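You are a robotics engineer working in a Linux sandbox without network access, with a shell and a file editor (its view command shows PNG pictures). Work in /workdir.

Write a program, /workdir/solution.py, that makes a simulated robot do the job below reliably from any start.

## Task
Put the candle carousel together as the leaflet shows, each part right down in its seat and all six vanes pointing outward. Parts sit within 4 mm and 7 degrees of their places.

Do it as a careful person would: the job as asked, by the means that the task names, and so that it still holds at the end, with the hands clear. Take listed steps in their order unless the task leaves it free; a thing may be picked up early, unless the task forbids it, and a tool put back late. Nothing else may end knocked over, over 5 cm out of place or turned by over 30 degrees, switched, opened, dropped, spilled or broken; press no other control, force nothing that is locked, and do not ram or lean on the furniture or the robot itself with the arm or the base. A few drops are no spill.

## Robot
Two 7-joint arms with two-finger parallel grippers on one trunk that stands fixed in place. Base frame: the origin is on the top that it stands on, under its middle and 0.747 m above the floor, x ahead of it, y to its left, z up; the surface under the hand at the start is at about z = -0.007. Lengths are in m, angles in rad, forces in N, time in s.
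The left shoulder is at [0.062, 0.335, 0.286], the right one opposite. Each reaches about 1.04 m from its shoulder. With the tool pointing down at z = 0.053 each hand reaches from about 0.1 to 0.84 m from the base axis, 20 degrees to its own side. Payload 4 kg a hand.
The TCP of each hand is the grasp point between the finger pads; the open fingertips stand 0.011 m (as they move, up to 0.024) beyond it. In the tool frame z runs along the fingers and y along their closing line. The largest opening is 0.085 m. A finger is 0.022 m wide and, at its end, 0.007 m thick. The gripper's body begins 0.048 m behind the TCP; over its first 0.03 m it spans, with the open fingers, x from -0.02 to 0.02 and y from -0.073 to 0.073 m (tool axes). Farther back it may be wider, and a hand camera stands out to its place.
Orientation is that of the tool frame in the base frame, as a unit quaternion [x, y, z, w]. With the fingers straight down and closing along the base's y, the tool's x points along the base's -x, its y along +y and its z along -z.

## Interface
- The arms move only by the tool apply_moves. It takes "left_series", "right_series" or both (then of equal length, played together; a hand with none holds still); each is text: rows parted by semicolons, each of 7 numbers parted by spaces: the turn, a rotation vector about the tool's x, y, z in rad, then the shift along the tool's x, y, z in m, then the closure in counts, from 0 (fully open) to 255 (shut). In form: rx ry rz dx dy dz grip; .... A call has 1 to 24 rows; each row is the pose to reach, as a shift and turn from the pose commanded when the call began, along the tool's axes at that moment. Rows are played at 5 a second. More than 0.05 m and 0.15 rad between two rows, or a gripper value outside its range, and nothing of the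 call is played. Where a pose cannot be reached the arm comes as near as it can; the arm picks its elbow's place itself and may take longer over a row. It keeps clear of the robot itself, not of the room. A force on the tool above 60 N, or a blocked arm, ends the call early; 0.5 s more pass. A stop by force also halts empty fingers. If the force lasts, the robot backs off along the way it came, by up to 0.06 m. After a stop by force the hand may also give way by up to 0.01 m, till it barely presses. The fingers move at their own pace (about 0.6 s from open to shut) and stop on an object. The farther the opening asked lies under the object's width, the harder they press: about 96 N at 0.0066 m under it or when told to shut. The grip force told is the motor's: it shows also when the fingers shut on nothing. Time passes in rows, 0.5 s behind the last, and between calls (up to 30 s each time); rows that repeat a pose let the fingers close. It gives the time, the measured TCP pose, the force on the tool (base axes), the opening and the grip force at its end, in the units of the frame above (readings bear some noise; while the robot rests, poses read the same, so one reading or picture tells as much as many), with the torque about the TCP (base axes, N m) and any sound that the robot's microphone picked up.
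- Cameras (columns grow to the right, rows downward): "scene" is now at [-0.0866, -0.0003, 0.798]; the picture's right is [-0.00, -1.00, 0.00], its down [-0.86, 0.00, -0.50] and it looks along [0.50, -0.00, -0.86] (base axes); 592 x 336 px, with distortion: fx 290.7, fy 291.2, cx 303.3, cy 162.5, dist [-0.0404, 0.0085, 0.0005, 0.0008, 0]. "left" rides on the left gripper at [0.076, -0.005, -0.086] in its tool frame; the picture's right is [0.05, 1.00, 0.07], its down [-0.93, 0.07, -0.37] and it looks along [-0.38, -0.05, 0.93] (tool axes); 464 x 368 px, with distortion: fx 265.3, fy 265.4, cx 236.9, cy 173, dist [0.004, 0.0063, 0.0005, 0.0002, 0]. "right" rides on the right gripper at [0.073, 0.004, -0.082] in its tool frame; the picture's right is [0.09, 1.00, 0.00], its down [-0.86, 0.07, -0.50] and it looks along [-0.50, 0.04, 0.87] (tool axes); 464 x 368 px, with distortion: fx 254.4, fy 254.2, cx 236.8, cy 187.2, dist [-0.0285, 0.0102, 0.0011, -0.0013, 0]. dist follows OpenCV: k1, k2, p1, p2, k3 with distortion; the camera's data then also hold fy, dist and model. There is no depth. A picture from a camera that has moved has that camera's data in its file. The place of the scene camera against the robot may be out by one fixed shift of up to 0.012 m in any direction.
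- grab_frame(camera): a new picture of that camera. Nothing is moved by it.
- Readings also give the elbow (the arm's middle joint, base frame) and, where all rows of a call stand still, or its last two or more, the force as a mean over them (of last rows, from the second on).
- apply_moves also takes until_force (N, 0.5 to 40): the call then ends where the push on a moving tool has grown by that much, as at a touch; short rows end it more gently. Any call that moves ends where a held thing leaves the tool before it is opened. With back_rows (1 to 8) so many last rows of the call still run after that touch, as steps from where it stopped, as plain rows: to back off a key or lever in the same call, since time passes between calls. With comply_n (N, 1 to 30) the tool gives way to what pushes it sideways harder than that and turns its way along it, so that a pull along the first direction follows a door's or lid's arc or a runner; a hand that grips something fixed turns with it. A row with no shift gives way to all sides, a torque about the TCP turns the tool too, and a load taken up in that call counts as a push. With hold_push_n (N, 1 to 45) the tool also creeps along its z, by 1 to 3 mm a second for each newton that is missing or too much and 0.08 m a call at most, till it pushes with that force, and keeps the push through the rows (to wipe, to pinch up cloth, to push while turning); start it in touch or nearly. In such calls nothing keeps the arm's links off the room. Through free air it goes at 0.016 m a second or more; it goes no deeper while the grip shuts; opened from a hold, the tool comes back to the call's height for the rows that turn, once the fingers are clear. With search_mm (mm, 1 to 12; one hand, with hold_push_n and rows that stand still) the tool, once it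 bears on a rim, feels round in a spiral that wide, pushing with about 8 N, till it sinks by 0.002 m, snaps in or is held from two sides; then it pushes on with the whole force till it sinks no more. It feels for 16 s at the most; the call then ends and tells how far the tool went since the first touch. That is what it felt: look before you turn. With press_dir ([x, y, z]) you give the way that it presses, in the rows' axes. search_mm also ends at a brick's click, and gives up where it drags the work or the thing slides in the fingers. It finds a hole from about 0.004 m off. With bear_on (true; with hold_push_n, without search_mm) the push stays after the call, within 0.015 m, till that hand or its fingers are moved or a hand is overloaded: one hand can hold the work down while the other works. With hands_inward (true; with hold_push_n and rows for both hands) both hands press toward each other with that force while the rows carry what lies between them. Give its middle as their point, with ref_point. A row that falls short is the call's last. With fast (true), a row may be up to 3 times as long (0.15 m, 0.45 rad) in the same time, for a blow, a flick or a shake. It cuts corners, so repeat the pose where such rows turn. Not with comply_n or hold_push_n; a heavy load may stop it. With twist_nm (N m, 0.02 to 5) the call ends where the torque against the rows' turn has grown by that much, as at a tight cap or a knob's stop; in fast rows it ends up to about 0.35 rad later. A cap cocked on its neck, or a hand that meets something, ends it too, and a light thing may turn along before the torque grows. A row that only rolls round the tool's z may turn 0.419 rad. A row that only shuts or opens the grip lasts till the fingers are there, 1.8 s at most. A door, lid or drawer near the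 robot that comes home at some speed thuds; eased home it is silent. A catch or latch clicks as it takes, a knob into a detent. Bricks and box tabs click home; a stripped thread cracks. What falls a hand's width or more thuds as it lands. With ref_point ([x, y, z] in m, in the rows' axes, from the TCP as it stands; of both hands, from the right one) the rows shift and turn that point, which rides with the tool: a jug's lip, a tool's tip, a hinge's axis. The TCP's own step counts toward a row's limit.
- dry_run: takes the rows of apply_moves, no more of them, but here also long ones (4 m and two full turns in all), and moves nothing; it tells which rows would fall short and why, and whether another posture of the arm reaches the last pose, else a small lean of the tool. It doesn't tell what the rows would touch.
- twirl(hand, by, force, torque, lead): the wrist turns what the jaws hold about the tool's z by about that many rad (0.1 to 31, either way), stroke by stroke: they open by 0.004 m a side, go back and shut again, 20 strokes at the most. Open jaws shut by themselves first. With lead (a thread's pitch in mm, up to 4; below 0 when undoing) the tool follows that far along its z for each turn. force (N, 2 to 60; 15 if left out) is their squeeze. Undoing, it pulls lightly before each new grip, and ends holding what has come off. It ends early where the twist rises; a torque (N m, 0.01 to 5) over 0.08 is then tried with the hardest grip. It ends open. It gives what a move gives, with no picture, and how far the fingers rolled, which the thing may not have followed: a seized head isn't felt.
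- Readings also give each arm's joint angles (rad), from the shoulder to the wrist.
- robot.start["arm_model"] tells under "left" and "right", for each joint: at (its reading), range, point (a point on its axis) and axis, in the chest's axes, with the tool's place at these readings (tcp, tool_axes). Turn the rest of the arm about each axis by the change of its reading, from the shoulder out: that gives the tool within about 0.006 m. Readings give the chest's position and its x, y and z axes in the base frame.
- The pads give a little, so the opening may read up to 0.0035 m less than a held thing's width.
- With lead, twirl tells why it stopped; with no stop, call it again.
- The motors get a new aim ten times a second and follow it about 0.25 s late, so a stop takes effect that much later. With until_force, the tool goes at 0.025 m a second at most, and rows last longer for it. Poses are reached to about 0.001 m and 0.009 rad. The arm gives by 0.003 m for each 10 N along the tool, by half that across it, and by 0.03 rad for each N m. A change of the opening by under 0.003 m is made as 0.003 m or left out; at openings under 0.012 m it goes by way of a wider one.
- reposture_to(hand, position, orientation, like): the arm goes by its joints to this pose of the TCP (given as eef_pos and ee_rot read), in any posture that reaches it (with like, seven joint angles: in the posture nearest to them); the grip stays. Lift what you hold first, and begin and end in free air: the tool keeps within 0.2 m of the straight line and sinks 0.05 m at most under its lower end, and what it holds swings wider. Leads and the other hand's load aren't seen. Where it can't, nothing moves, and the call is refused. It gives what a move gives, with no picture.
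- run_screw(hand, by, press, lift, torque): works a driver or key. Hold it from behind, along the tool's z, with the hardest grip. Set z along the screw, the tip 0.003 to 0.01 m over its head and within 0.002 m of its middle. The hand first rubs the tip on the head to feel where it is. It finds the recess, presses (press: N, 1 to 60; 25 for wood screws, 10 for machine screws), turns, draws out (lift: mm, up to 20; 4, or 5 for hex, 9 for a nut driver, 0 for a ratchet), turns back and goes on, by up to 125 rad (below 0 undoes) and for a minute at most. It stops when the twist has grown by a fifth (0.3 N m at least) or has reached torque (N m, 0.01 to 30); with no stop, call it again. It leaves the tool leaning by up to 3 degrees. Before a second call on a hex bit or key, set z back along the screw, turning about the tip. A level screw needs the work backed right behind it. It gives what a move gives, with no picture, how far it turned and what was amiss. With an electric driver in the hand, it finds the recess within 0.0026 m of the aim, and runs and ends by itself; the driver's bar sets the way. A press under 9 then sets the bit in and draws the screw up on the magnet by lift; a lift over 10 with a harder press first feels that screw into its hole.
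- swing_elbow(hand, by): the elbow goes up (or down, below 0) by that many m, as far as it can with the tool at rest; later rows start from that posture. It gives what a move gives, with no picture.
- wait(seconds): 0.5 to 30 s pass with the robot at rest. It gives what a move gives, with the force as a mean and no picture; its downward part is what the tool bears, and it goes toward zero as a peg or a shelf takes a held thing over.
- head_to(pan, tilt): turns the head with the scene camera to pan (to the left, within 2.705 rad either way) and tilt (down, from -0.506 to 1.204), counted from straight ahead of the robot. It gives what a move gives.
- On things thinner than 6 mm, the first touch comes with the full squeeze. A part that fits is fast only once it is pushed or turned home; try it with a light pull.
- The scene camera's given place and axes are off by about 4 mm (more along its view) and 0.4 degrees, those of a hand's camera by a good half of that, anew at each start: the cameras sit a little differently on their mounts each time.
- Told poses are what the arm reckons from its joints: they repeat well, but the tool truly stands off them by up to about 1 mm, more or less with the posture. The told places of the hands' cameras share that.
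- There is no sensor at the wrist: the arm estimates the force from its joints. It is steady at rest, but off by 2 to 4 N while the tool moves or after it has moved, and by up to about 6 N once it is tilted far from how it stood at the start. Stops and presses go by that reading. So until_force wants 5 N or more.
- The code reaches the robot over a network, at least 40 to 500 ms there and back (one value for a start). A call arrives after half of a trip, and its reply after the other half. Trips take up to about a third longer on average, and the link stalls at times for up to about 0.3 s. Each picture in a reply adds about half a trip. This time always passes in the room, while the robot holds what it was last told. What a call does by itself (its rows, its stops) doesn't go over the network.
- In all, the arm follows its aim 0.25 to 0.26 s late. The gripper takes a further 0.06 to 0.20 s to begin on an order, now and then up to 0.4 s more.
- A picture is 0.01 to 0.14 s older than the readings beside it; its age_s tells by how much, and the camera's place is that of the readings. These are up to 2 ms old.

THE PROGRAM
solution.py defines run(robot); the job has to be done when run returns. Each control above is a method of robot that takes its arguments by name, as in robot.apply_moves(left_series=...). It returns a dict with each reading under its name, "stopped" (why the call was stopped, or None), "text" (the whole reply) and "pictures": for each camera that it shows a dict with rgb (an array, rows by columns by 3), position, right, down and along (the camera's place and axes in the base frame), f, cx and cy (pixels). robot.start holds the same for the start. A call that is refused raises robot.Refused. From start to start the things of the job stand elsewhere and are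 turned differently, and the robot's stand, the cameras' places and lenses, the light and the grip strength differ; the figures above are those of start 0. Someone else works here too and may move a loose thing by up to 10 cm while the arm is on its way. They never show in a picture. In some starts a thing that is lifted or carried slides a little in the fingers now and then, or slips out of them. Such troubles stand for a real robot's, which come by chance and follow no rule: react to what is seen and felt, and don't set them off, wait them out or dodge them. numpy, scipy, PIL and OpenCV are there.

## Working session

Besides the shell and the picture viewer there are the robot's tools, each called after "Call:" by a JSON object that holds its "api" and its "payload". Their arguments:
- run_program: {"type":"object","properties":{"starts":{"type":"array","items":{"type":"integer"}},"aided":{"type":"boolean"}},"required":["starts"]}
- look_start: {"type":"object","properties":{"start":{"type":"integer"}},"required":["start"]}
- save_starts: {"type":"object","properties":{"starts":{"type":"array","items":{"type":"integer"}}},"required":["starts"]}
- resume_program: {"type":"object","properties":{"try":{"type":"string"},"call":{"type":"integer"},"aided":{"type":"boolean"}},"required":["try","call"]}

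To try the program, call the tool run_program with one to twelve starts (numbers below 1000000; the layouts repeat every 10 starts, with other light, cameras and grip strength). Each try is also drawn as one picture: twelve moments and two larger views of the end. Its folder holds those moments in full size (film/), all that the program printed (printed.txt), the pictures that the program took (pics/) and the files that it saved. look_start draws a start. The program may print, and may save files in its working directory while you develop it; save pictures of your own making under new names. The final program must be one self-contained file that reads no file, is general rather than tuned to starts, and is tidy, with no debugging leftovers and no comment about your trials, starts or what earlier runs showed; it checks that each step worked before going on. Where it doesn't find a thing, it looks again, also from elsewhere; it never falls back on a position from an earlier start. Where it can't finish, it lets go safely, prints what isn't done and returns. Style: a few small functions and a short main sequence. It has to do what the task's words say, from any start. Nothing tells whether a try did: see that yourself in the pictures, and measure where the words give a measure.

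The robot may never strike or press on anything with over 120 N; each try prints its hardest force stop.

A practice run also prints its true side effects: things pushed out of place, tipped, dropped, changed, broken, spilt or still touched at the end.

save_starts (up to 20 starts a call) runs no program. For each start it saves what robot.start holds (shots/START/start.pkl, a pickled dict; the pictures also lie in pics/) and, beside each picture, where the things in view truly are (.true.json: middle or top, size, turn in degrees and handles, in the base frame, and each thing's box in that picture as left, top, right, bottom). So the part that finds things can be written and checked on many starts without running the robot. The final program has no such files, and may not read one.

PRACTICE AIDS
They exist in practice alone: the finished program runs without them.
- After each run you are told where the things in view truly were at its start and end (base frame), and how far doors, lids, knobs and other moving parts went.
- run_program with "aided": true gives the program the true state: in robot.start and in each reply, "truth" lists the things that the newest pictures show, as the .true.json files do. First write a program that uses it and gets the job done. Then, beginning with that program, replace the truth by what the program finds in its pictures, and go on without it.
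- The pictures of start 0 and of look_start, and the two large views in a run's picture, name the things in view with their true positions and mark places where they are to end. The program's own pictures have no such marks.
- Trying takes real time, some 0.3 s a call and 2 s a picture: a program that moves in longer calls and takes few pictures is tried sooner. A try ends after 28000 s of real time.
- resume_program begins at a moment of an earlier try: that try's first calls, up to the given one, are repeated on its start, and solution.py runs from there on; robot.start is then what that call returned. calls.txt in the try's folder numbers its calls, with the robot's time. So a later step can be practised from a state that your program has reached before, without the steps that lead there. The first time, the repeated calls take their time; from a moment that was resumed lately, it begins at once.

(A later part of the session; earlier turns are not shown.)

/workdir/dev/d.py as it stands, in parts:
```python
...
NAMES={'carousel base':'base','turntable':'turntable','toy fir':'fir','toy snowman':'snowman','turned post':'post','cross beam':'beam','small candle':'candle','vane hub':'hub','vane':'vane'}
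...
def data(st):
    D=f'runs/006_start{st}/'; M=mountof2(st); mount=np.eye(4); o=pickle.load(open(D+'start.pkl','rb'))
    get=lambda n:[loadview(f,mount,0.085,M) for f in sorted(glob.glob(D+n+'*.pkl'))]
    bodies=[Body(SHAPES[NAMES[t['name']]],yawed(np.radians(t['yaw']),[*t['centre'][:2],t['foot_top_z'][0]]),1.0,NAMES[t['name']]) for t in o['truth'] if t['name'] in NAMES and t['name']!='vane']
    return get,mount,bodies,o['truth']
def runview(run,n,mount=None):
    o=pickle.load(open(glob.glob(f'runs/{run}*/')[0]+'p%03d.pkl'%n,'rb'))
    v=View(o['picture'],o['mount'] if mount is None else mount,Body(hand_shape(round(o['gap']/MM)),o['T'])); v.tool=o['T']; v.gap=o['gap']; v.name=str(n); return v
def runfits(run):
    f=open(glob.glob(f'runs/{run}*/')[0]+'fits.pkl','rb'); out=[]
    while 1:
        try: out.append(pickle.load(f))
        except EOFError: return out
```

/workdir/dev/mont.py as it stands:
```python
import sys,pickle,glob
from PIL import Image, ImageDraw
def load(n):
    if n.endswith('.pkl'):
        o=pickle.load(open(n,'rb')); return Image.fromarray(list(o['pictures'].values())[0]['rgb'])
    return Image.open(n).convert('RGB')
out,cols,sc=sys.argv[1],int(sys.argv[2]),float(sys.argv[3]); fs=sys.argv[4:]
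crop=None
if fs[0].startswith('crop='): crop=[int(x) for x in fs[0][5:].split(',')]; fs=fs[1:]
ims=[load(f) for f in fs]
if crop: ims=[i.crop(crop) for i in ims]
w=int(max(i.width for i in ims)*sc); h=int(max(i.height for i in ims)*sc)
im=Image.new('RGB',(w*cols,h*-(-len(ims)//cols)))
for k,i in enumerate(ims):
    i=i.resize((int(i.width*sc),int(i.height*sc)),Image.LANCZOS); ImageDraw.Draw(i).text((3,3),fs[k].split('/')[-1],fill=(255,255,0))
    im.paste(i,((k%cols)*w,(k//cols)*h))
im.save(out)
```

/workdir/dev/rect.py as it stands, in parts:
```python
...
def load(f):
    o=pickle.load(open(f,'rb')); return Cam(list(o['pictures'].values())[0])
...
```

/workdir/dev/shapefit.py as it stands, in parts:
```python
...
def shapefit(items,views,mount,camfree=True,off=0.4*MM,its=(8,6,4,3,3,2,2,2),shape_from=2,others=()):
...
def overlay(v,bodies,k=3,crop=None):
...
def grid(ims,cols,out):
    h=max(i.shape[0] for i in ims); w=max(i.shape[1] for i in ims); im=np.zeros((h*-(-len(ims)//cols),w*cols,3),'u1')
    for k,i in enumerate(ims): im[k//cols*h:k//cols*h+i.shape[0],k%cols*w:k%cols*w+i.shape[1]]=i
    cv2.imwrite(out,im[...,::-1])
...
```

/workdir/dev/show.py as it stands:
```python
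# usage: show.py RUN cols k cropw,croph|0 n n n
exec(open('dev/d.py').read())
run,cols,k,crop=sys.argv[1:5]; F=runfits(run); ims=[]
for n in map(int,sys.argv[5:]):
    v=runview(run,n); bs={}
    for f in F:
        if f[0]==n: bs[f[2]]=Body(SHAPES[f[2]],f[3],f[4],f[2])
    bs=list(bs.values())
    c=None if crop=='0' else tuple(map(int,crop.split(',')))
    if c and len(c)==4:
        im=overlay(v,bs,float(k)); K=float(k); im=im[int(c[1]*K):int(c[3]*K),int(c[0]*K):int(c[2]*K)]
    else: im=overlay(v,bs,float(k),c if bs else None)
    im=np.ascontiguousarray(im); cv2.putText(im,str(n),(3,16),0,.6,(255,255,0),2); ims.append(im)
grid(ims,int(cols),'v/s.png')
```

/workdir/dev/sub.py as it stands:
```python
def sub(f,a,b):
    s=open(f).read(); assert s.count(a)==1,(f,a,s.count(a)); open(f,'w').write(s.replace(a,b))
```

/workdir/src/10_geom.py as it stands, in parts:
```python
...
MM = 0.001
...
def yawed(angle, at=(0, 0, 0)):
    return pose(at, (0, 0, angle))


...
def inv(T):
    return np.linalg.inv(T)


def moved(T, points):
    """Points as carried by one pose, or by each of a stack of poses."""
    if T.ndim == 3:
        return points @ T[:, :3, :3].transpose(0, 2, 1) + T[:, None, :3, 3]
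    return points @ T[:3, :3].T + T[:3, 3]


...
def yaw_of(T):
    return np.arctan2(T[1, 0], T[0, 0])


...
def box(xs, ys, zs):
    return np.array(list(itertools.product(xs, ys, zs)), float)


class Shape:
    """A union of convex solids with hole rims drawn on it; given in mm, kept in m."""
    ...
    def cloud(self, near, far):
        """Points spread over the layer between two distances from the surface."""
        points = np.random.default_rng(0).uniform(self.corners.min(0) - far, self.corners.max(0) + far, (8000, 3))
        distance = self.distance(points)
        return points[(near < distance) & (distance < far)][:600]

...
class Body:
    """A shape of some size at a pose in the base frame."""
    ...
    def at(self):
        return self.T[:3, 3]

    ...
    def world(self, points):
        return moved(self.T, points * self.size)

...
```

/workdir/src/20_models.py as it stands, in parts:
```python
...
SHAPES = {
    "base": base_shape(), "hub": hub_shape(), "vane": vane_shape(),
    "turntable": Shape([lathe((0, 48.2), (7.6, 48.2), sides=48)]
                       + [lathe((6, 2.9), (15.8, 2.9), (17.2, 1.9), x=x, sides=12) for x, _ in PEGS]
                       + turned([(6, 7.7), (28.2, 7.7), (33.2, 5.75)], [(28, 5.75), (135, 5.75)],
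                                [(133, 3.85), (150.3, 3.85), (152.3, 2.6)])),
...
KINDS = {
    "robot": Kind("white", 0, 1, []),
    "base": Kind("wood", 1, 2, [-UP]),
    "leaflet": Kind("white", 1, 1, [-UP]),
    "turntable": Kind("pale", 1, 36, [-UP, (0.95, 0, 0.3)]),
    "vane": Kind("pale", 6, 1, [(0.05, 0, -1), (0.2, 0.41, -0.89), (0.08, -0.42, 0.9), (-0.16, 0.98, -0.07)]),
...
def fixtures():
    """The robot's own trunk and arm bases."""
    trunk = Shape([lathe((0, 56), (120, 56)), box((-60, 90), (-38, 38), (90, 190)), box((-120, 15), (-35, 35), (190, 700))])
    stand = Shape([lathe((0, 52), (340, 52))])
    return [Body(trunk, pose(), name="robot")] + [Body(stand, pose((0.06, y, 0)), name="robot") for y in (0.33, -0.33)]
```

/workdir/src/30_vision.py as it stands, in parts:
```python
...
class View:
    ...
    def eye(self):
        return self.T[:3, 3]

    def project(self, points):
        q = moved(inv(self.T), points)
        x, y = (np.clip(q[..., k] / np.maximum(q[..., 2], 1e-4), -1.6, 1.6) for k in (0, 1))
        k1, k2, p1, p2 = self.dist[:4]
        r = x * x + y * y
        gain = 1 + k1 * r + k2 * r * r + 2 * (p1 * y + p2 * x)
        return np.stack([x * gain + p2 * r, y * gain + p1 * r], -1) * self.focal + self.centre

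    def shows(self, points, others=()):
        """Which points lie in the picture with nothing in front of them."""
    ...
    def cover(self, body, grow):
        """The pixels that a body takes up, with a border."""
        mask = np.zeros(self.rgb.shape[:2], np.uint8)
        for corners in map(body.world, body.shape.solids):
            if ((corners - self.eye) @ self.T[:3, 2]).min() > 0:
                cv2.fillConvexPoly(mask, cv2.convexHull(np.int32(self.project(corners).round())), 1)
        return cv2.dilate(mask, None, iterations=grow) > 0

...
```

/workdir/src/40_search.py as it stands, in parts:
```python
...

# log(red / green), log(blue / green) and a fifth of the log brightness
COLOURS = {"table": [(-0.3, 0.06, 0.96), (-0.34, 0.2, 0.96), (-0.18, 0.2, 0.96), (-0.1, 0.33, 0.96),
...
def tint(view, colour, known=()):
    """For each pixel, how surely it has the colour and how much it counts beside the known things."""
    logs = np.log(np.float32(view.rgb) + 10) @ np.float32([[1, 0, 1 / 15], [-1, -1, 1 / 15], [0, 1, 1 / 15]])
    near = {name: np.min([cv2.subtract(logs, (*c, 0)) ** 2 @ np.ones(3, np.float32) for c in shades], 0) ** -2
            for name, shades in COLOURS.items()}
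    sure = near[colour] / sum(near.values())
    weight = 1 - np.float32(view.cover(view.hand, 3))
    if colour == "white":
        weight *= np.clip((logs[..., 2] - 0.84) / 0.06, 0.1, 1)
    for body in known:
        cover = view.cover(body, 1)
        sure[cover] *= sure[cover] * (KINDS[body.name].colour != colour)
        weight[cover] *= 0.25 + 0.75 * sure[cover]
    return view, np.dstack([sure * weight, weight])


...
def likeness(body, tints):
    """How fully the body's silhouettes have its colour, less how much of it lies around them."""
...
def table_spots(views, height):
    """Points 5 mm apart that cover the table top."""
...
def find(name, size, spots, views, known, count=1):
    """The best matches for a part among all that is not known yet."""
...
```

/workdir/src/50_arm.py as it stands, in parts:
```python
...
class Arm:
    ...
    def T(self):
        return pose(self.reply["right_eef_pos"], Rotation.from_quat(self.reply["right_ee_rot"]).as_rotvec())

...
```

```bash
cd /workdir && L() { awk -v a="$2" -v b="$3" '/^== /{t=$3+0; on=(t>=a && t<b)} on' runs/$1/printed.txt | grep -v '^\s*$' | cut -c1-${4:-170}; }; L 009_start36 136 184 330 | grep -v "in hand" | head -32; echo; L 009_start35 126 209 | grep -v "in hand" | grep -v "^found" | grep -v "372\.\]"
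```

```text
== snowman 183.9
  plan snowman [1.05 0.1  1.2 ]
      mv t=186 [ 440. -186.  220.] e [ 0.1  0.1 -1. ] [-0.3  0.   0. ] F [-0.3, 1.8, -1.7] gap 85.3 [0.4 0.4 0.  1.6 0.1 1.3 0.2]   
      mv t=190 [256.  89. 222.] e [-0.6  0.1 -0.1] [ 0.  -0.1  0. ] F [-2.7, -0.8, -0.9] gap 85.3 [ 1.3  0.7 -0.   1.2  0.3  1.6  0.6] swing  
  p32 approach snowman q 0.37 0.62 [-0.4 -1.1  0.4] [0.  0.  0.1]
      mv t=192 [256.  87.  91.] e [ 0.3 -0.2 -0.4] [-0.3 -0.  -0. ] F [-1.9, 0.1, -0.9] gap 40.3 [ 1.3  0.9 -0.   1.3  0.3  1.4  0.5]   
  p33 approach snowman q 0.36 0.62 [-0.3  0.8  1. ] [0.  0.  1.6]
      mv t=193 [256.  88.  82.] e [-0.4 -0.1 -0.2] [-0.1  0.  -0. ] F [-0.9, -0.6, -0.3] gap 40.3 [ 1.3  0.9 -0.   1.3  0.3  1.4  0.5]   
      mv t=197 [256.  88.  18.] e [ 0.1  0.  -0.4] [-0.1 -0.  -0.2] F [-0.9, -1.5, 0.5] gap 40.3 [ 1.3  1.  -0.   1.4  0.3  1.2  0.5] {'until_force': 6}  
      mv t=198 [256.  88.  18.] e [ 0.1 -0.1 -0.2] [-0.1 -0.   0. ] F [-0.7, -1.6, 0.7] gap 24.1 [ 1.3  1.  -0.   1.4  0.3  1.2  0.5]   
  gap 0.0241 0.0243
      mv t=200 [256.  88.  43.] e [-0.2 -0.3  0.2] [0.1 0.  0. ] F [-1.8, -2.4, -3.1] gap 24.1 [ 1.3  1.  -0.   1.4  0.3  1.3  0.5]   
      mv t=203 [256.  88. 221.] e [ 0.  -0.3 -0.7] [-0.1  0.  -0. ] F [-1.3, -0.3, 0.4] gap 24.1 [ 1.3  0.7 -0.   1.2  0.3  1.7  0.6]   
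      mv t=210 [ 391. -242.  222.] e [ 0.2 -0.1  0.1] [ 0.1  0.  -0.1] F [-0.3, 3.1, -1.5] gap 24.1 [-0.2  0.2  0.   2.1 -0.7  0.9 -1.2] swing  
      mv t=212 [ 391. -241.   84.] e [ 0.1  0.7 -0.1] [ 0.1  0.1 -0. ] F [-1.7, 2.7, 1.6] gap 24.1 [-0.3  0.5 -0.1  2.3 -1.1  0.5 -0.6]   
  p36 carrier turntable q 0.78 0.78 [0.5 0.5 0.5] [ 0.  -0.1 -1.2]
      mv t=213 [ 390. -241.   58.] e [-0.4 -0.1 -0.4] [0.1 0.1 0.3] F [-1.1, 1.5, 1.2] gap 24.1 [-0.3  0.6 -0.2  2.3 -1.2  0.5 -0.4]   
  p37 carrier turntable q 0.76 0.76 [-0.5 -0.4 -0.2] [-0.1  0.  -0.2]
      mv t=215 [ 390. -241.   58.] e [ 0.4 -0.2 -0.1] [ 0.2  0.  -0.1] F [-0.7, 1.7, 1.2] gap 24.1 [-0.3  0.6 -0.2  2.3 -1.2  0.4 -0.4]   
      mv t=216 [ 390. -241.   54.] e [ 0.4 -0.2 15.2] [ 0.1  0.1 -0. ] F [-0.3, 1.5, 1.0] gap 24.1 [-0.4  0.6 -0.2  2.3 -1.2  0.4 -0.4] {'until_force': 7} stopped in row 1 (right hand): the force on the tool changed by as much as was asked; the commanded pose now lies on the row's line, as far along as the tool got 
  PUSH snowman 1 [ 0.4 -0.2  9.2]
      mv t=221 [ 388. -241.   43.] e [ -2.7  -0.4 -10.4] [ 0.5 -0.8  0.2] F [-0.8, 3.6, 0.6] gap 24.1 [-0.4  0.7 -0.2  2.4 -1.4  0.4 -0.3] {'hold_push_n': 12, 'search_mm': 3, 'press_dir': [0.4990638512489156, 0.0031401761420665752, 0.8665595257513455]} stopped in row 2 (right hand): it sank and bears again, or is held from two s
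      mv TEXT ["right joints allow a turn about the tool's z of: [2.793, -6.109]", 'the right tool went since the first touch: [-0.0022, 0.0, -0.0095]', 'stopped in row 2 (right hand): it sank and bears again, or is held from two sides; the commanded pose is now the measured one']
  SEARCH clock: 221.1
  PUSH snowman 1 [-2.3 -0.6 -1.2]
      mv t=223 [ 388. -242.   43.] e [ 0.  -0.2 -0.1] [-0. -0. -0.] F [-0.5, 3.4, -0.9] gap 32.5 [-0.4  0.7 -0.2  2.4 -1.4  0.4 -0.3]   
      mv t=224 [ 388. -242.   63.] e [ 0.2 -0.5 -0. ] [-0.  -0.2 -0. ] F [-0.9, 3.6, -1.0] gap 32.5 [-0.4  0.6 -0.2  2.4 -1.2  0.5 -0.4]   
      mv t=226 [ 388. -242.  222.] e [-0.2 -0.4  0.1] [-0.1 -0.2 -0.1] F [-1.9, 2.4, 0.0] gap 32.5 [-0.1  0.1  0.1  2.2 -0.7  0.9 -1.1]   
      mv t=227 [ 388. -242.  222.] e [-0.1 -0.4 -0.3] [ 0.  0. -0.] F [-2.0, 2.3, -0.1] gap 85.3 [-0.1  0.1  0.1  2.2 -0.7  0.9 -1.1]   
  p40 seated snowman q 0.29 0.00 [ 0.3 -2.8  0.1] [-3.4 -0.2 -0.5]

== fir 127.4
  plan fir [1.4 0.4 0.4]
      mv t=130 [ 340. -170.  227.] e [-0.1  0.7 -0.3] [ 0.  -0.1 -0. ] F [0.9, 0.8, 0.7] gap 85.1 [ 0.5  0.1 -0.   2.   0.   1.  -0. ]   
      mv t=134 [ 53.  87. 229.] e [-0.2 -0.  -0.4] [-0.  -0.2 -0.1] F [-0.8, 1.1, -0.1] gap 85.1 [ 1.7  0.8 -0.   1.1  0.2  1.9  0.3] swing  
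  p21 approach fir q 0.27 0.31 [ 0.2  0.3 -0. ] [-0.  0.  0.]
      mv t=136 [53. 87. 97.] e [-0.3 -0.1 -0.4] [-0.2  0.  -0.2] F [-1.0, 1.0, -2.2] gap 43.0 [ 1.7  1.  -0.   1.2  0.2  1.6  0.2]   
  p22 approach fir q 0.32 0.69 [0.1 0.8 0.7] [ 0.  -0.   0.5]
      mv t=137 [54. 88. 87.] e [ 0.1 -0.3 -0.4] [-0.2  0.1 -0.2] F [-0.3, 1.4, -0.2] gap 43.0 [ 1.7  1.  -0.   1.2  0.2  1.6  0.2]   
      mv t=138 [54. 88. 83.] e [ 0.1 -0.3 66.2] [-0.2  0.1 -0.2] F [0.9, 1.1, 1.3] gap 43.0 [ 1.7  1.  -0.   1.2  0.2  1.6  0.2] {'until_force': 6}  
      mv t=139 [54. 88. 84.] e [-0.  -0.1 66.3] [-0.2  0.1 -0.2] F [0.9, 0.9, 1.3] gap 0.0 [ 1.7  1.  -0.   1.2  0.2  1.6  0.2]   
  gap 0.0 0.0271
      mv t=140 [54. 88. 83.] e [-0.  -0.2 66.2] [-0.2  0.1 -0.2] F [1.0, 1.0, 1.3] gap 38.8 [ 1.7  1.  -0.   1.2  0.2  1.6  0.2]   
fir: the fingers did not get the fir
== fir 140.0
      mv t=142 [ 54.  88. 300.] e [-0.2 -0.1 10.6] [-0.   0.2 -0.2] F [0.5, 0.9, -0.2] gap 38.8 [1.9 0.8 0.3 1.  0.1 2.1 0.5]   
      mv t=144 [ 54.  88. 299.] e [-0.1 -0.1 10.3] [-0.   0.2 -0.2] F [0.6, 0.7, -0.2] gap 85.1 [1.9 0.8 0.3 1.  0.1 2.1 0.5]   
  plan fir [1.05 0.1  0.4 ]
      mv t=193 [ 62.  85. 230.] e [-0.3  0.1 -0.3] [ 0.  -0.2  0.1] F [1.3, 0.5, -0.7] gap 85.1 [ 1.4  0.7 -0.   1.3 -0.1  1.7 -0.3] swing  
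  p30 approach fir q 0.46 0.67 [-0.1  0.5  0.1] [-0.  -0.  -0.5]
      mv t=195 [63. 85. 96.] e [ 0.1 -0.4 -0.7] [-0.3  0.2  0. ] F [2.1, 0.8, 2.0] gap 42.7 [ 1.4  0.9 -0.   1.4 -0.1  1.4 -0.3]   
  p31 approach fir q 0.40 0.66 [0.3 0.7 1.4] [-0.  -0.   0.1]
      mv t=196 [63. 86. 89.] e [ 0.3 -0.6  0.2] [-0.2  0.1  0. ] F [3.0, 0.9, -1.2] gap 42.7 [ 1.4  0.9 -0.   1.4 -0.1  1.4 -0.3]   
      mv t=199 [63. 86. 19.] e [ 0.1 -0.4 -0. ] [-0.2  0.1  0. ] F [1.6, 0.8, 1.0] gap 42.7 [ 1.4  1.  -0.   1.4 -0.1  1.2 -0.3] {'until_force': 6}  
      mv t=201 [63. 86. 20.] e [ 0.1 -0.3  0.2] [-0.2  0.1  0. ] F [1.8, 0.7, 1.5] gap 26.2 [ 1.4  1.  -0.   1.4 -0.1  1.2 -0.3]   
  gap 0.0262 0.0271
      mv t=202 [63. 86. 44.] e [ 0.1 -0.1 -0. ] [-0.1  0.  -0. ] F [2.4, -1.3, -1.5] gap 26.2 [ 1.4  0.9 -0.   1.4 -0.1  1.3 -0.3]   
  SLID
      mv t=204 [ 63.  86. 232.] e [ 0.4 -0.6  1.1] [-0.2 -0.   0.2] F [0.0, 1.1, -1.7] gap 26.2 [ 1.4  0.7 -0.   1.2 -0.1  1.7 -0.3]   
      mv t=207 [ 393. -132.  231.] e [-0.1 -0.4  0.1] [ 0.  -0.1 -0.2] F [2.5, 2.6, -0.3] gap 26.2 [0.6 0.6 0.  1.4 0.1 1.6 0.3] swing  
      mv t=209 [ 393. -131.   88.] e [0.1 0.  0.1] [-0.  -0.3 -0.2] F [0.1, -0.7, -0.9] gap 26.2 [0.6 0.8 0.  1.6 0.1 1.3 0.2]   
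  p34 carrier turntable q 0.11 0.11 [-0.5  0.  -0. ] [0.4 0.2 0.6]
fir: the turntable is not where it was seen
== fir 208.7
      mv t=211 [ 393. -131.  292.] e [-0.   0.   0.9] [ 0.1 -0.2 -0.2] F [1.7, 0.1, -2.4] gap 26.2 [ 0.6  0.6 -0.   1.3  0.1  1.8  0.3]   
      mv t=255 [ 392. -131.  231.] e [ 0.4  0.  -0.3] [-0.  -0.2  0. ] F [1.5, -0.2, 0.0] gap 26.2 [ 0.6  0.6 -0.   1.4  0.1  1.6  0.3] swing  
      mv t=257 [ 391. -131.   88.] e [-0.1  0.3 -0.6] [-0.1 -0.1  0. ] F [1.3, -0.4, -0.8] gap 26.2 [ 0.6  0.8 -0.   1.6  0.2  1.3  0.2]   
  p42 carrier turntable q 0.10 0.10 [-0.1  0.2 -0. ] [ 0.1 -0.1  0.2]
fir: the turntable is not where it was seen
```

```bash
cd /workdir && python dev/show.py 009_start36 3 1 0 23 26 27 && cp v/s.png v/s1.png && python dev/show.py 009_start35 3 1 0 21 22 34 && python dev/mont.py v/s2.png 1 1 v/s1.png v/s.png
```

```text
(no output)
```

View /workdir/v/s2.png

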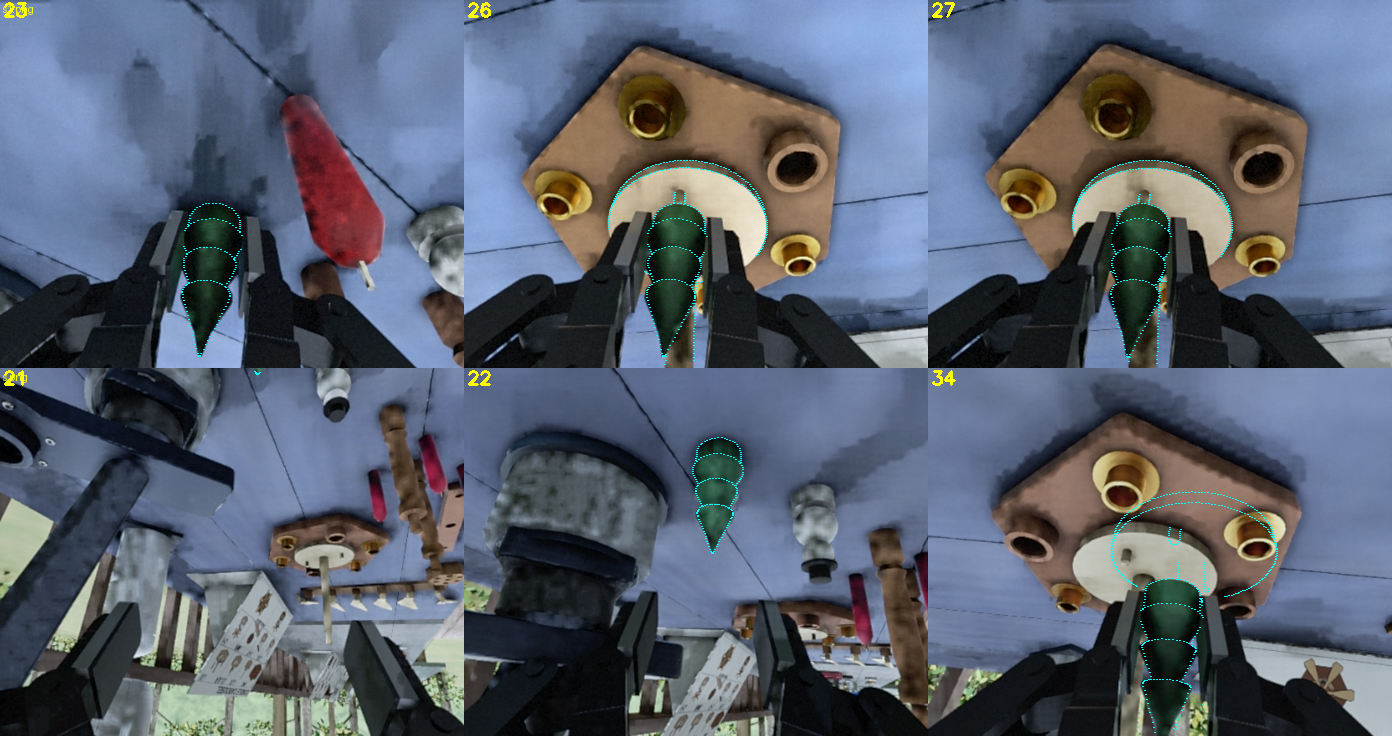

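```bash
cd /workdir && cat > dev/L.sh <<'E'
awk -v a="$2" -v b="$3" '/^== /{t=$3+0; on=(t>=a-1 && t<b-1)} on' runs/$1/printed.txt | grep -v '^\s*$' | sed -E 's/\[[-0-9. ]{26,}\]//; s/stopped in row [0-9]+ \(right hand\)://; s/, .press_dir.*\]//; s/ +/ /g' | cut -c1-${4:-150}
E
bash dev/L.sh 009_start36 136 184 260| sed -n '2p;18,34p'; python - <<'E'
exec(open('dev/d.py').read())
for run,n in (('009_start36',27),('009_start37',27),('009_start38',27)):
    v=runview(run,n); f=[f for f in runfits(run) if f[2]=='turntable' and f[0]<=n][-1]
    print(moved(inv(v.tool)@f[3],np.array([0,0,.152*f[4]]))/MM, v.tool[:3,2])
E
```

```text
 plan fir [0.35 0.1 1.2 ]
 mv t=160 [ 439. -188. 86.] e [0.1 0.2 0. ] [-0.2 0.1 0.3] F [-1.2, 0.8, 1.0] gap 25.5 
 p25 in hand fir q 0.35 0.00 [-0. 0. -0.] [ 0. -0. -0.]
 p25 in hand fir q 0.40 0.00 [-0.2 0. -0.6] [ 0. -1.3 -0. ]
 p25 carrier turntable q 0.79 0.79 [-0.6 -0.3 -0.6] [ 0. -0.2 0.6]
 mv t=162 [ 440. -187. 70.] e [ 2.3 0.9 10.8] [-0.6 0.1 -0. ] F [-2.1, 0.2, 23.2] gap 25.5 
 p26 in hand fir q 0.30 0.00 [-0.1 0.1 -0.1] [-0. 0. -0.]
 p26 in hand fir q 0.38 0.00 [-0.2 0.3 -1.2] [-0. -1.6 -0. ]
 p26 carrier turntable q 0.77 0.77 [ 0.1 -0.1 0.1] [-0.3 0.5 0.5]
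 mv t=163 [ 440. -187. 70.] e [ 2.1 0.6 10.8] [-0.6 0.2 -0.1] F [-2.5, 0.2, 23.5] gap 25.5 
 mv t=165 [ 439. -188. 70.] e [ 1.3 0.4 30.4] [-0.2 0.1 -0.2] F [-1.3, 0.6, 0.8] gap 25.5 {'until_force': 7} the force on the tool changed by as much as was asked; the commanded pose now lies on the row's line, as far along as the tool got 
 PUSH fir 1 [ 1.3 0.4 24.4]
 PUSH fir 1 [ 1.3 0.4 24.4]
 PUSH fir 1 [ 1.3 0.4 24.4]
 mv t=166 [ 440. -187. 69.] e [ 0.6 0.1 10.2] [-0.3 0.3 0. ] F [-2.0, -0.3, 22.5] gap 25.5 
 p27 in hand fir q 0.29 0.00 [-0.2 0.1 -0.1] [ 0. 0. -0.]
 p27 in hand fir q 0.38 0.00 [ 0. 0.1 -1.5] [-0. -1.4 -0. ]
 SLID
[-51.83   5.61 -82.58] [-0.15 -0.11 -0.98]
[-91.01  10.26 -81.37] [-0.19 -0.46 -0.87]
[-93.03  11.3  -84.85] [-0.17 -0.46 -0.87]
```

```bash
cd /workdir && cat >> dev/d.py <<'E'
def surveys(pattern):
    """(run, picture numbers, mount, size, table, truth) of each saved survey"""
    out=[]
    for d in sorted(glob.glob(f'runs/{pattern}*/')):
        if os.path.exists(d+'surveys.pkl'): out+=pickle.load(open(d+'surveys.pkl','rb')); continue
        P=[pickle.load(open(f,'rb')) for f in sorted(glob.glob(d+'p[0-9]*.pkl'))]; res=[]
        hi=[abs(p['picture']['position'][2]-.48)<.003 for p in P]; k=0
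        while k<len(P):
            if all(hi[k:k+7]) and k+7<=len(P):
                truth={(t['name'],*t['centre']):t for p in P[k:k+7] for t in p.get('truth') or []}
                res.append((d[5:-1],list(range(k+1,k+8)),P[-1]['mount'],list(truth.values()))); k+=7
            else: k+=1
        pickle.dump(res,open(d+'surveys.pkl','wb')); out+=res
    return out
def truebodies(truth):
    s=[t['size'][2] for t in truth if t['name']=='turntable'][0]/.1523
    return s,[Body(SHAPES[NAMES[t['name']]],yawed(np.radians(t['yaw']),[*t['centre'][:2],t['foot_top_z'][0]]),s,NAMES[t['name']]) for t in truth if t['name'] in NAMES and t['name']!='vane']
E
cat > /tmp/a.py <<'E'
exec(open('dev/d.py').read())
cal=pickle.load(open('dev/cal.pkl','rb')); sets=[]
for st in range(20,30):
    get,mount,bodies,truth=data(st); mount[:],size,BT=cal[st]; sets.append((st,get('survey'),truebodies(truth)[1]))
seen=set()
for run,ns,m,truth in surveys('009'):
    if run not in seen: seen.add(run); sets.append((run[-2:],[runview(run,n,m) for n in ns],truebodies(truth)[1]))
R={}
for st,V,bodies in sets:
    S={}
    for v in V:
        L=np.log(np.float32(v.rgb)+10); F=np.dstack([L[...,0]-L[...,1],L[...,2]-L[...,1],L.mean(2)/5])
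        h=cv2.erode(np.uint8(v.cover(v.hand,0)),None,iterations=6)>0; S.setdefault('hand',[]).append(np.median(F[h],0))
        S.setdefault('table',[]).append(np.median(F[(F[...,1]-F[...,0]>0.12)&~h],0))
        for b in bodies:
            c=b.shape.cloud(-1,-2*MM); c=c[c[:,2]<.033] if b.name=='snowman' else c
            P=b.world(c); P=P[v.shows(P,[o for o in bodies if o is not b])]
            if len(P)>.8*len(c) and (b.name!='snowman' or np.linalg.norm((v.eye-b.at)[:2])>.15): uv=v.project(P).round().astype(int); S.setdefault(b.name,[]).append(np.median(F[uv[:,1],uv[:,0]],0))
    print(st,*[f'{n[:4]}{(100*np.median(S[n],0)).round().astype(int)}' for n in ('hand','table','snowman','turntable','base','post','candle','fir') if n in S])
    for n in S: R.setdefault(n,[]).append(np.r_[np.median(S[n],0),np.median(S['hand'],0),np.median(S['table'],0)])
for n,a in R.items():
    a=np.array(a)*100; print(n,a[:,:3].mean(0).round(),a[:,:3].std(0).round(1),'-hand',(a[:,:3]-a[:,3:6]).std(0).round(1),'-table',(a[:,:3]-a[:,6:]).std(0).round(1))
E
python /tmp/a.py | sed -E 's/ +/ /g; s/\[ /[/g'
```

```text
20 hand[0 3 72] tabl[-18 25 96] snow[-2 5 96] turn[11 -18 105] base[28 -40 93] post[35 -45 85] cand[115 26 81] fir[-66 -29 80]
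21 hand[-6 3 71] tabl[-32 13 97] snow[-6 -1 97] turn[5 -21 103] base[31 -28 92] post[35 -29 82] cand[114 45 77] fir[-65 -45 79]
22 hand[-9 0 69] tabl[-23 25 94] snow[-7 -2 100] turn[1 -28 99] base[26 -26 88] post[22 -44 79] cand[120 32 77] fir[-63 -28 70]
23 hand[-6 9 71] tabl[-35 21 95] snow[-2 8 99] turn[11 -10 103] base[38 -21 94] post[40 -17 81] cand[105 26 77] fir[-61 -27 73]
24 hand[-6 3 69] tabl[-14 27 93] snow[-3 3 103] turn[5 -18 103] base[27 -36 91] post[29 -37 82] cand[92 4 78] fir[-51 -33 79]
25 hand[4 4 69] tabl[-10 34 97] snow[5 6 100] turn[14 -12 102] base[35 -28 91] post[41 -34 84] cand[112 39 80] fir[-48 -35 71]
26 hand[0 1 72] tabl[-19 17 98] snow[3 3 103] turn[15 -17 104] base[34 -33 94] post[48 -18 85] cand[126 38 81] fir[-65 -40 74]
27 hand[-8 2 71] tabl[-37 20 98] snow[-9 2 96] turn[2 -20 104] base[32 -32 92] post[36 -36 81] cand[120 4 78] fir[-65 -30 80]
28 hand[-5 6 73] tabl[-19 27 96] snow[-5 5 97] turn[4 -19 103] base[32 -35 93] post[38 -21 84] cand[105 45 80] fir[-66 -38 76]
29 hand[0 -3 72] tabl[-30 6 95] snow[1 -3 102] turn[12 -21 101] base[29 -33 91] post[40 -26 85] cand[116 -18 78] fir[-48 -37 78]
33 hand[-10 4 69] tabl[-19 35 93] snow[-9 3 96] turn[4 -23 99] base[23 -33 91] post[26 -17 86] cand[106 31 81] fir[-58 -26 74]
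34 hand[-19 3 70] tabl[-35 13 98] snow[-16 1 100] turn[-4 -22 102] base[13 -31 92] post[19 -34 84] cand[90 10 80] fir[-82 -36 73]
35 hand[-10 8 71] tabl[-16 29 96] snow[-9 5 96] turn[0 -10 101] base[28 -17 90] post[25 -20 83] cand[126 58 80] fir[-77 -31 67]
36 hand[-8 7 73] tabl[-22 31 100] snow[-6 3 101] turn[8 -18 105] base[29 -34 93] post[28 -14 86] cand[112 25 81] fir[-64 -36 79]
37 hand[-2 7 70] tabl[-17 14 93] snow[2 3 98] turn[12 -17 103] base[37 -39 90] post[39 -30 87] cand[155 58 79] fir[-69 -44 79]
38 hand[-4 4 65] tabl[-20 20 90] snow[-3 4 94] turn[6 -15 101] base[30 -27 88] post[30 -18 80] cand[119 36 76] fir[-66 -44 72]
hand [-5. 4. 70.] [5.3 3. 2. ] -hand [0. 0. 0.] -table [7.1 7.2 1.7]
table [-23. 22. 96.] [7.9 8. 2.5] -hand [7.1 7.2 1.7] -table [0. 0. 0.]
hub [30. -26. 94.] [5.1 4.5 1.9] -hand [3. 4.3 2.2] -table [8.3 8.7 3.1]
base [30. -31. 91.] [5.8 6. 1.7] -hand [4.1 5.8 1.2] -table [9. 9.5 2. ]
post [33. -28. 83.] [7.7 9.7 2.2] -hand [4.7 8.7 2.1] -table [10.7 11.8 2.8]
beam [33. -22. 93.] [5.5 7.1 1.4] -hand [3.9 5.7 2. ] -table [8.5 10.6 3.1]
turntable [7. -18. 102.] [5.5 4.6 1.7] -hand [2.5 3.5 1.5] -table [8. 8.4 2.1]
fir [-63. -35. 75.] [8.8 6. 3.9] -hand [6.8 6.5 3.6] -table [10.3 7.1 4.2]
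snowman [-4. 3. 99.] [5.2 2.8 2.7] -hand [1.6 2. 2.8] -table [7.2 6.8 3.1]
candle [115. 29. 79.] [14.5 19.8 1.8] -hand [13.2 18.2 2. ] -table [14.9 18.8 2.4]
```

```bash
cd /workdir && python - <<'E'
exec(open('dev/sub.py').read())
s=open('src/40_search.py').read()
i=s.index('# log(red'); j=s.index('    near = {')
s=s[:i]+'''# log(red / green), log(blue / green) and a fifth of the log brightness, each less that of the grey gripper
COLOURS = {"table": [(-0.29, 0.12, 0.26), (-0.16, 0.22, 0.26), (-0.08, 0.28, 0.26), (-0.14, 0.08, 0.26),
                     (-0.14, 0.04, 0.02), (-0.05, 0.12, 0.02)],
           "green": [(-0.48, -0.35, 0.06)], "white": [(0.01, -0.02, 0.29), (0.01, -0.02, 0.14)], "red": [(0.9, 0.15, 0.09)],
           "pale": [(0.12, -0.21, 0.32), (0.08, -0.32, 0.22)], "wood": [(0.35, -0.28, 0.22), (0.34, -0.4, 0.1)]}


def tint(view, colour, known=()):
    """For each pixel, how surely it has the colour and how much it counts beside the known things."""
    logs = np.log(np.float32(view.rgb) + 10) @ np.float32([[1, 0, 1 / 15], [-1, -1, 1 / 15], [0, 1, 1 / 15]])
    logs -= np.median(logs[ndimage.binary_erosion(view.cover(view.hand, 0), iterations=8)], 0)
'''+s[j:]
open('src/40_search.py','w').write(s)
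E
cat > dev/det.py <<'E'
exec(open('dev/d.py').read())
cal=pickle.load(open('dev/cal.pkl','rb')); ims=[]
def sets(which):
    for w in which:
        if w[0]!='0':
            st=int(w); get,mount,bodies,truth=data(st); mount[:],size,BT=cal[st]; yield w,get('survey'),truth
        else:
            seen=set()
            for run,ns,m,truth in surveys(w):
                if run not in seen and truth: seen.add(run); yield run[-2:],[runview(run,n,m.copy()) for n in ns],truth
if __name__=='__main__':
  only=sys.argv[1].split(',')
  for st,V,truth in sets(sys.argv[2:]):
    size,B=truebodies(truth); t0=time.time(); spots=table_spots(V,B[0].at[2]); known=fixtures(); line=[]
    for n,k in list(KINDS.items())[1:]:
        if only!=['all'] and n not in only: continue
        F=find(n,1.0 if n=='leaflet' else size,spots,V,known,k.count); known+=F[:k.count]; bad=''
        for b in F[:k.count]:
            c=b.world((b.shape.corners.min(0)+b.shape.corners.max(0))/2); ts=[t for t in truth if NAMES.get(t['name'])==n]
            if ts and n!='vane':
                t=min(ts,key=lambda t:np.linalg.norm(c-t['centre'])); e=np.linalg.norm((c-t['centre'])[:2])
                if e>.004 or b.T[2,2]<.99 or n=='base' and abs(np.sin(yaw_of(b.T)-np.radians(t['yaw'])))>.05: bad+=f'BAD{e/MM:.0f}'
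        d=np.array([b.dbg for b in F]+[(0,0)]*7)*100; line.append(f'{n[:4]} {d[:k.count,0].min():.0f},{d[:k.count,1].min():.0f}/{d[k.count,0]:.0f},{d[k.count,1]:.0f}{bad}')
    print(st,*line,f'{time.time()-t0:.0f}s',flush=True)
    ims+=[cv2.resize(overlay(V[0],known,1),None,fx=.7,fy=.7,interpolation=cv2.INTER_AREA)]
  grid(ims,4,'v/a.png' if sys.argv[2][0]=='0' else 'v/b.png')
E
export OMP_NUM_THREADS=1 OPENBLAS_NUM_THREADS=1; python dev/det.py all 009 > /tmp/o1 & python dev/det.py all 20 21 22 23 24 25 26 27 28 29; wait; cat /tmp/o1
```

```text
20 base 74,54/0,0 leaf -10,5/-23,4 turn 80,50/24,15 vane 56,47/55,33 rack 71,36/0,0 beam 0,0/0,0 hub 76,70/48,16 cand 48,64/5,18 post 67,48/48,23 fir 65,34/0,0 snow 17,49/-13,10 23s
21 base 83,56/0,0 leaf -15,10/-24,17 turn 82,61/23,13 vane 72,59/59,25 rack 65,32/0,0 beam 81,79/0,0 hub 68,20/0,0 cand 34,58/10,36 post 64,52/35,31 fir 73,33/0,0 snow 8,12/-19,5BAD555 26s
22 base 85,45/0,0 leaf 2,13/-1,9 turn 81,56/36,9 vane 76,42/52,17 rack 64,26/0,0 beam 78,63/0,0 hub 77,62/0,0 cand 52,57/10,26 post 53,51/21,27 fir 53,36/0,0 snow 22,45/-8,2 24s
23 base 84,30/0,0 leaf -12,3/-14,4 turn 80,56/55,10 vane 49,17/39,12 rack 65,38/0,0 beam 82,70/0,0 hub 81,72/0,0 cand 44,66/8,27 post 67,51/32,14 fir 75,40/2,4 snow 16,52/10,14 25s
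24 base 82,33/0,0 leaf -1,6/0,0 turn 87,56/48,12 vane 37,18/38,17 rack 71,37/0,0 beam 82,71/0,0 hub 82,73/0,0 cand 29,51/11,27 post 68,35/48,13 fir 64,31/7,5 snow 21,40/-1,9 25s
25 base 80,44/0,0 leaf 6,5/5,4 turn 68,60/41,18 vane 69,55/56,20 rack 75,41/0,0 beam 80,67/0,0 hub 46,15/0,0BAD13 cand 36,50/11,38 post 64,46/0,0 fir 55,40/0,0 snow 14,46/11,15 24s
26 base 84,54/0,0 leaf -10,5/-17,9 turn 76,61/44,12 vane 70,56/40,20 rack 66,36/0,0 beam 0,0/0,0 hub 47,25/0,0BAD213 cand 48,58/10,39 post 61,46/20,11 fir 71,38/-7,18 snow 24,45/-3,14 24s
27 base 85,56/0,0 leaf -10,3/-13,7 turn 79,55/29,8 vane 58,23/59,16 rack 65,30/0,0 beam 79,66/0,0 hub 0,0/0,0 cand 32,55/19,34 post 63,48/0,0 fir 69,37/0,0 snow 5,13/2,47BAD746 21s
28 base 84,55/0,0 leaf 3,8/0,0 turn 84,56/40,11 vane 58,42/45,21 rack 74,32/0,0 beam 0,0/0,0 hub 54,15/0,0BAD13 cand 6,20/4,34BAD16 post 64,45/23,0 fir 73,38/12,18 snow 18,26/9,11BAD4 23s
29 base 82,50/0,0 leaf -14,4/-13,7 turn 77,58/29,6 vane 62,54/46,20 rack 75,38/0,0 beam 81,75/0,0 hub 75,16/0,0 cand 34,66/6,27 post 66,48/22,20 fir 79,32/-3,4 snow 21,56/-8,2 23s
33 base 83,49/0,0 leaf 20,11/13,4 turn 84,52/64,17 vane 58,48/32,9 rack 74,37/0,0 beam 75,63/0,0 hub 69,60/0,0 cand 57,52/7,22 post 61,40/25,19 fir 60,26/0,0 snow 16,38/-10,4 26s
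34 base 86,38/0,0 leaf 13,48/0,0 turn 82,47/27,9 vane 73,39/49,13 rack 65,30/0,0 beam 75,58/0,0 hub 78,55/0,0 cand 37,51/24,28 post 61,41/29,15 fir 66,35/0,0 snow 29,29/-3,3 26s
35 base 86,55/0,0 leaf 3,15/1,7 turn 84,57/26,4 vane 73,56/35,9 rack 69,34/0,0 beam 80,72/0,0 hub 40,20/49,12BAD15 cand 47,61/4,29 post 67,42/35,16 fir 63,33/0,0 snow 10,16/3,13BAD583 28s
36 base 85,41/0,0 leaf 5,7/0,0 turn 83,56/22,11 vane 77,58/49,18 rack 80,47/0,0 beam 77,77/0,0 hub 78,71/0,0 cand 53,66/8,41 post 58,45/7,22 fir 70,35/0,0 snow 16,49/-5,4 28s
37 base 84,60/0,0 leaf -7,8/0,0 turn 86,61/49,13 vane 66,54/34,11 rack 75,39/0,0 beam 81,74/0,0 hub 82,72/0,0 cand 45,57/8,25 post 75,46/41,24 fir 72,33/-9,0 snow 4,20/-5,7BAD4 29s
38 base 85,59/0,0 leaf 9,3/-3,4 turn 83,54/31,8 vane 65,61/56,22 rack 71,36/0,0 beam 49,79/0,0 hub 75,75/0,0 cand 50,65/6,24 post 61,42/30,13 fir 79,27/14,10 snow 22,55/-3,9 29s
```

View /workdir/v/a.png

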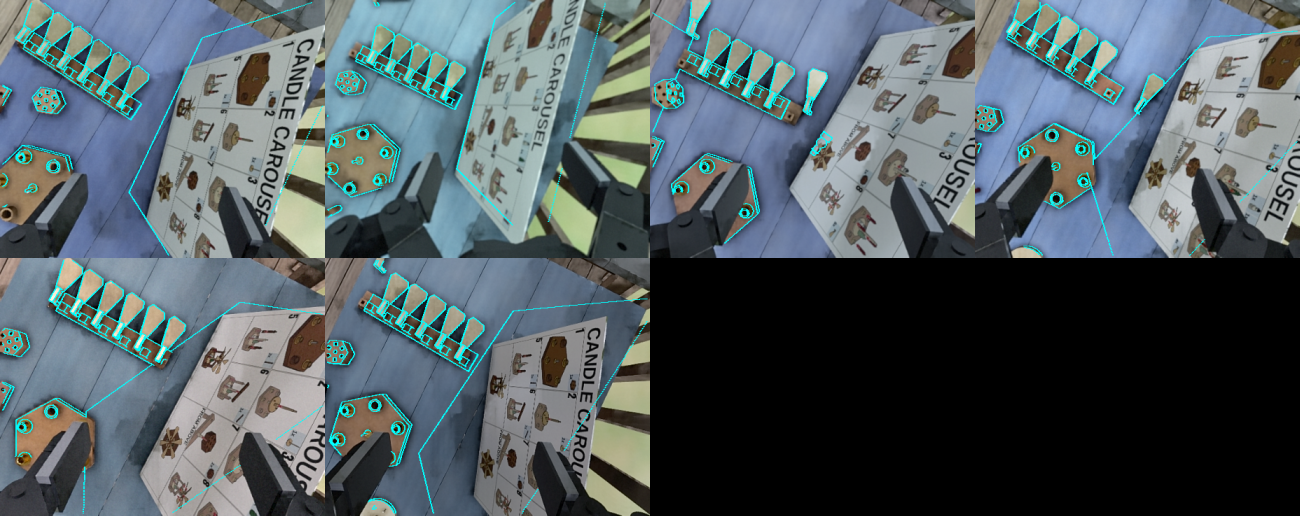

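```bash
cd /workdir && sed -i 's/(logs\[..., 2\] - 0.84) \/ 0.06/(logs[..., 2] - 0.13) \/ 0.06/' src/40_search.py && export OMP_NUM_THREADS=1 OPENBLAS_NUM_THREADS=1; python dev/det.py leaflet,snowman 009 > /tmp/o1 & python dev/det.py leaflet,snowman 20 21 22 23 24 25 26 27 28 29; wait; cat /tmp/o1
```

```text
20 leaf 8,48/0,0 snow 59,46/5,10 3s
21 leaf 66,18/-2,41 snow 66,50/8,6 3s
22 leaf 68,16/0,0 snow 73,45/29,8 3s
23 leaf 15,18/0,0 snow 68,47/37,8 3s
24 leaf 74,42/21,18 snow 73,42/13,5 3s
25 leaf 5,7/0,0 snow 67,46/27,12 3s
26 leaf 23,23/-3,41 snow 74,47/42,16 3s
27 leaf 3,14/0,0 snow 64,47/37,15 3s
28 leaf -1,53/0,0 snow 70,40/30,12 3s
29 leaf 13,7/0,0 snow 60,51/20,12 3s
33 leaf 68,14/0,0 snow 73,44/2,5 3s
34 leaf 65,56/0,0 snow 72,38/45,14 3s
35 leaf 66,11/0,0 snow 68,40/23,9 3s
36 leaf 59,53/0,0 snow 72,52/45,16 3s
37 leaf 54,11/0,0 snow 76,39/35,17 4s
38 leaf 70,25/49,10 snow 71,53/31,21 3s
```

View /workdir/v/a.png

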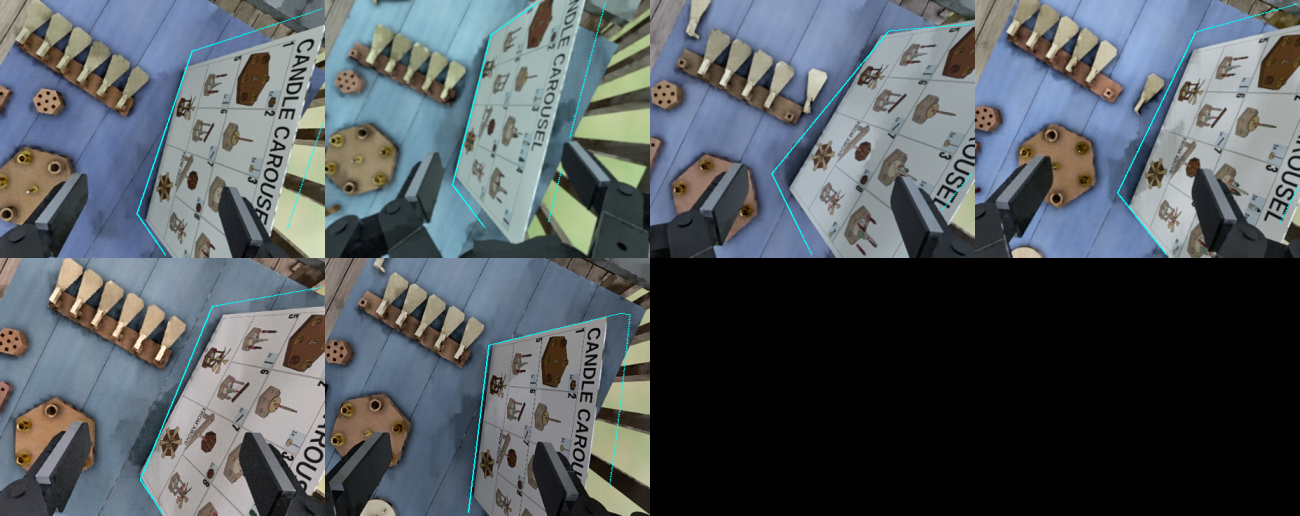

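```bash
cd /workdir && cat > /tmp/a.py <<'E'
__name__='x'; exec(open('dev/det.py').read())
from scipy.optimize import minimize
def mk(w,x,h,z=0): return Shape([np.vstack([box((-3, 0), (-w, w), [z]), box([-x-3,-x], (-w, w), [h])])])
class Sh: pass
for st,V,truth in sets(['009']):
    size,B=truebodies(truth); z=B[0].at[2]; b=find('leaflet',1.0,table_spots(V,z),V,fixtures())[0]; T=[tint(v,'white') for v in V]
    def f(p):
        s=Sh(); w,x,h=p[3:]; s.solids=[MM*np.vstack([box((-3, 0), (-w, w), [0]), box([-x-3,-x], (-w, w), [h])])]
        return -likeness(Body(s,b.T@yawed(p[2]/200,(p[0]*MM,p[1]*MM,0))),T[:4])
    p0=np.array([0,0,0,210,140,240.]); r=minimize(f,p0,method='Nelder-Mead',options=dict(initial_simplex=np.vstack([p0,p0+15*np.eye(6)]),maxfev=250)); p=r.x
    b.T=b.T@yawed(p[2]/200,(p[0]*MM,p[1]*MM,0)); P=dict(w=p[3],x=p[4],h=p[5]); print(st,size,p,r.fun)
    shapefit([(mk,P,['w','x','h'],[(b,[5*MM,5*MM,0,0,0,.05])])],V,V[0].mount,camfree=False,its=(10,)*6+(6,)*6+(3,3,2))
E
python /tmp/a.py | grep -E "^(mk|[0-9])"
```

```text
33 1.0242941562705188 [ 11.83  17.41  -3.84 204.57 142.67 243.18] -0.7013319601839243
mk w=198.29, x=128.40, h=257.38
34 0.9914642153644124 [  7.57 -11.41   1.19 207.85 153.11 254.79] -0.7935215113016243
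mk w=204.60, x=147.61, h=253.32
35 1.0177281680892976 [-11.18  16.15  33.2  210.94 156.21 252.41] -0.7359870153538831
mk w=208.07, x=159.90, h=245.01
36 0.9848982271831911 [-17.46  28.81   2.38 207.94 136.23 254.37] -0.7458486630601173
mk w=209.73, x=142.12, h=246.56
37 0.9783322390019699 [ -4.78   6.79 -10.31 214.13 163.27 258.84] -0.6667766450330143
mk w=211.26, x=153.59, h=266.54
38 1.011162179908076 [ -0.88  -0.9   -2.55 220.52 148.16 251.44] -0.7550026739657466
mk w=222.16, x=141.02, h=249.24
```

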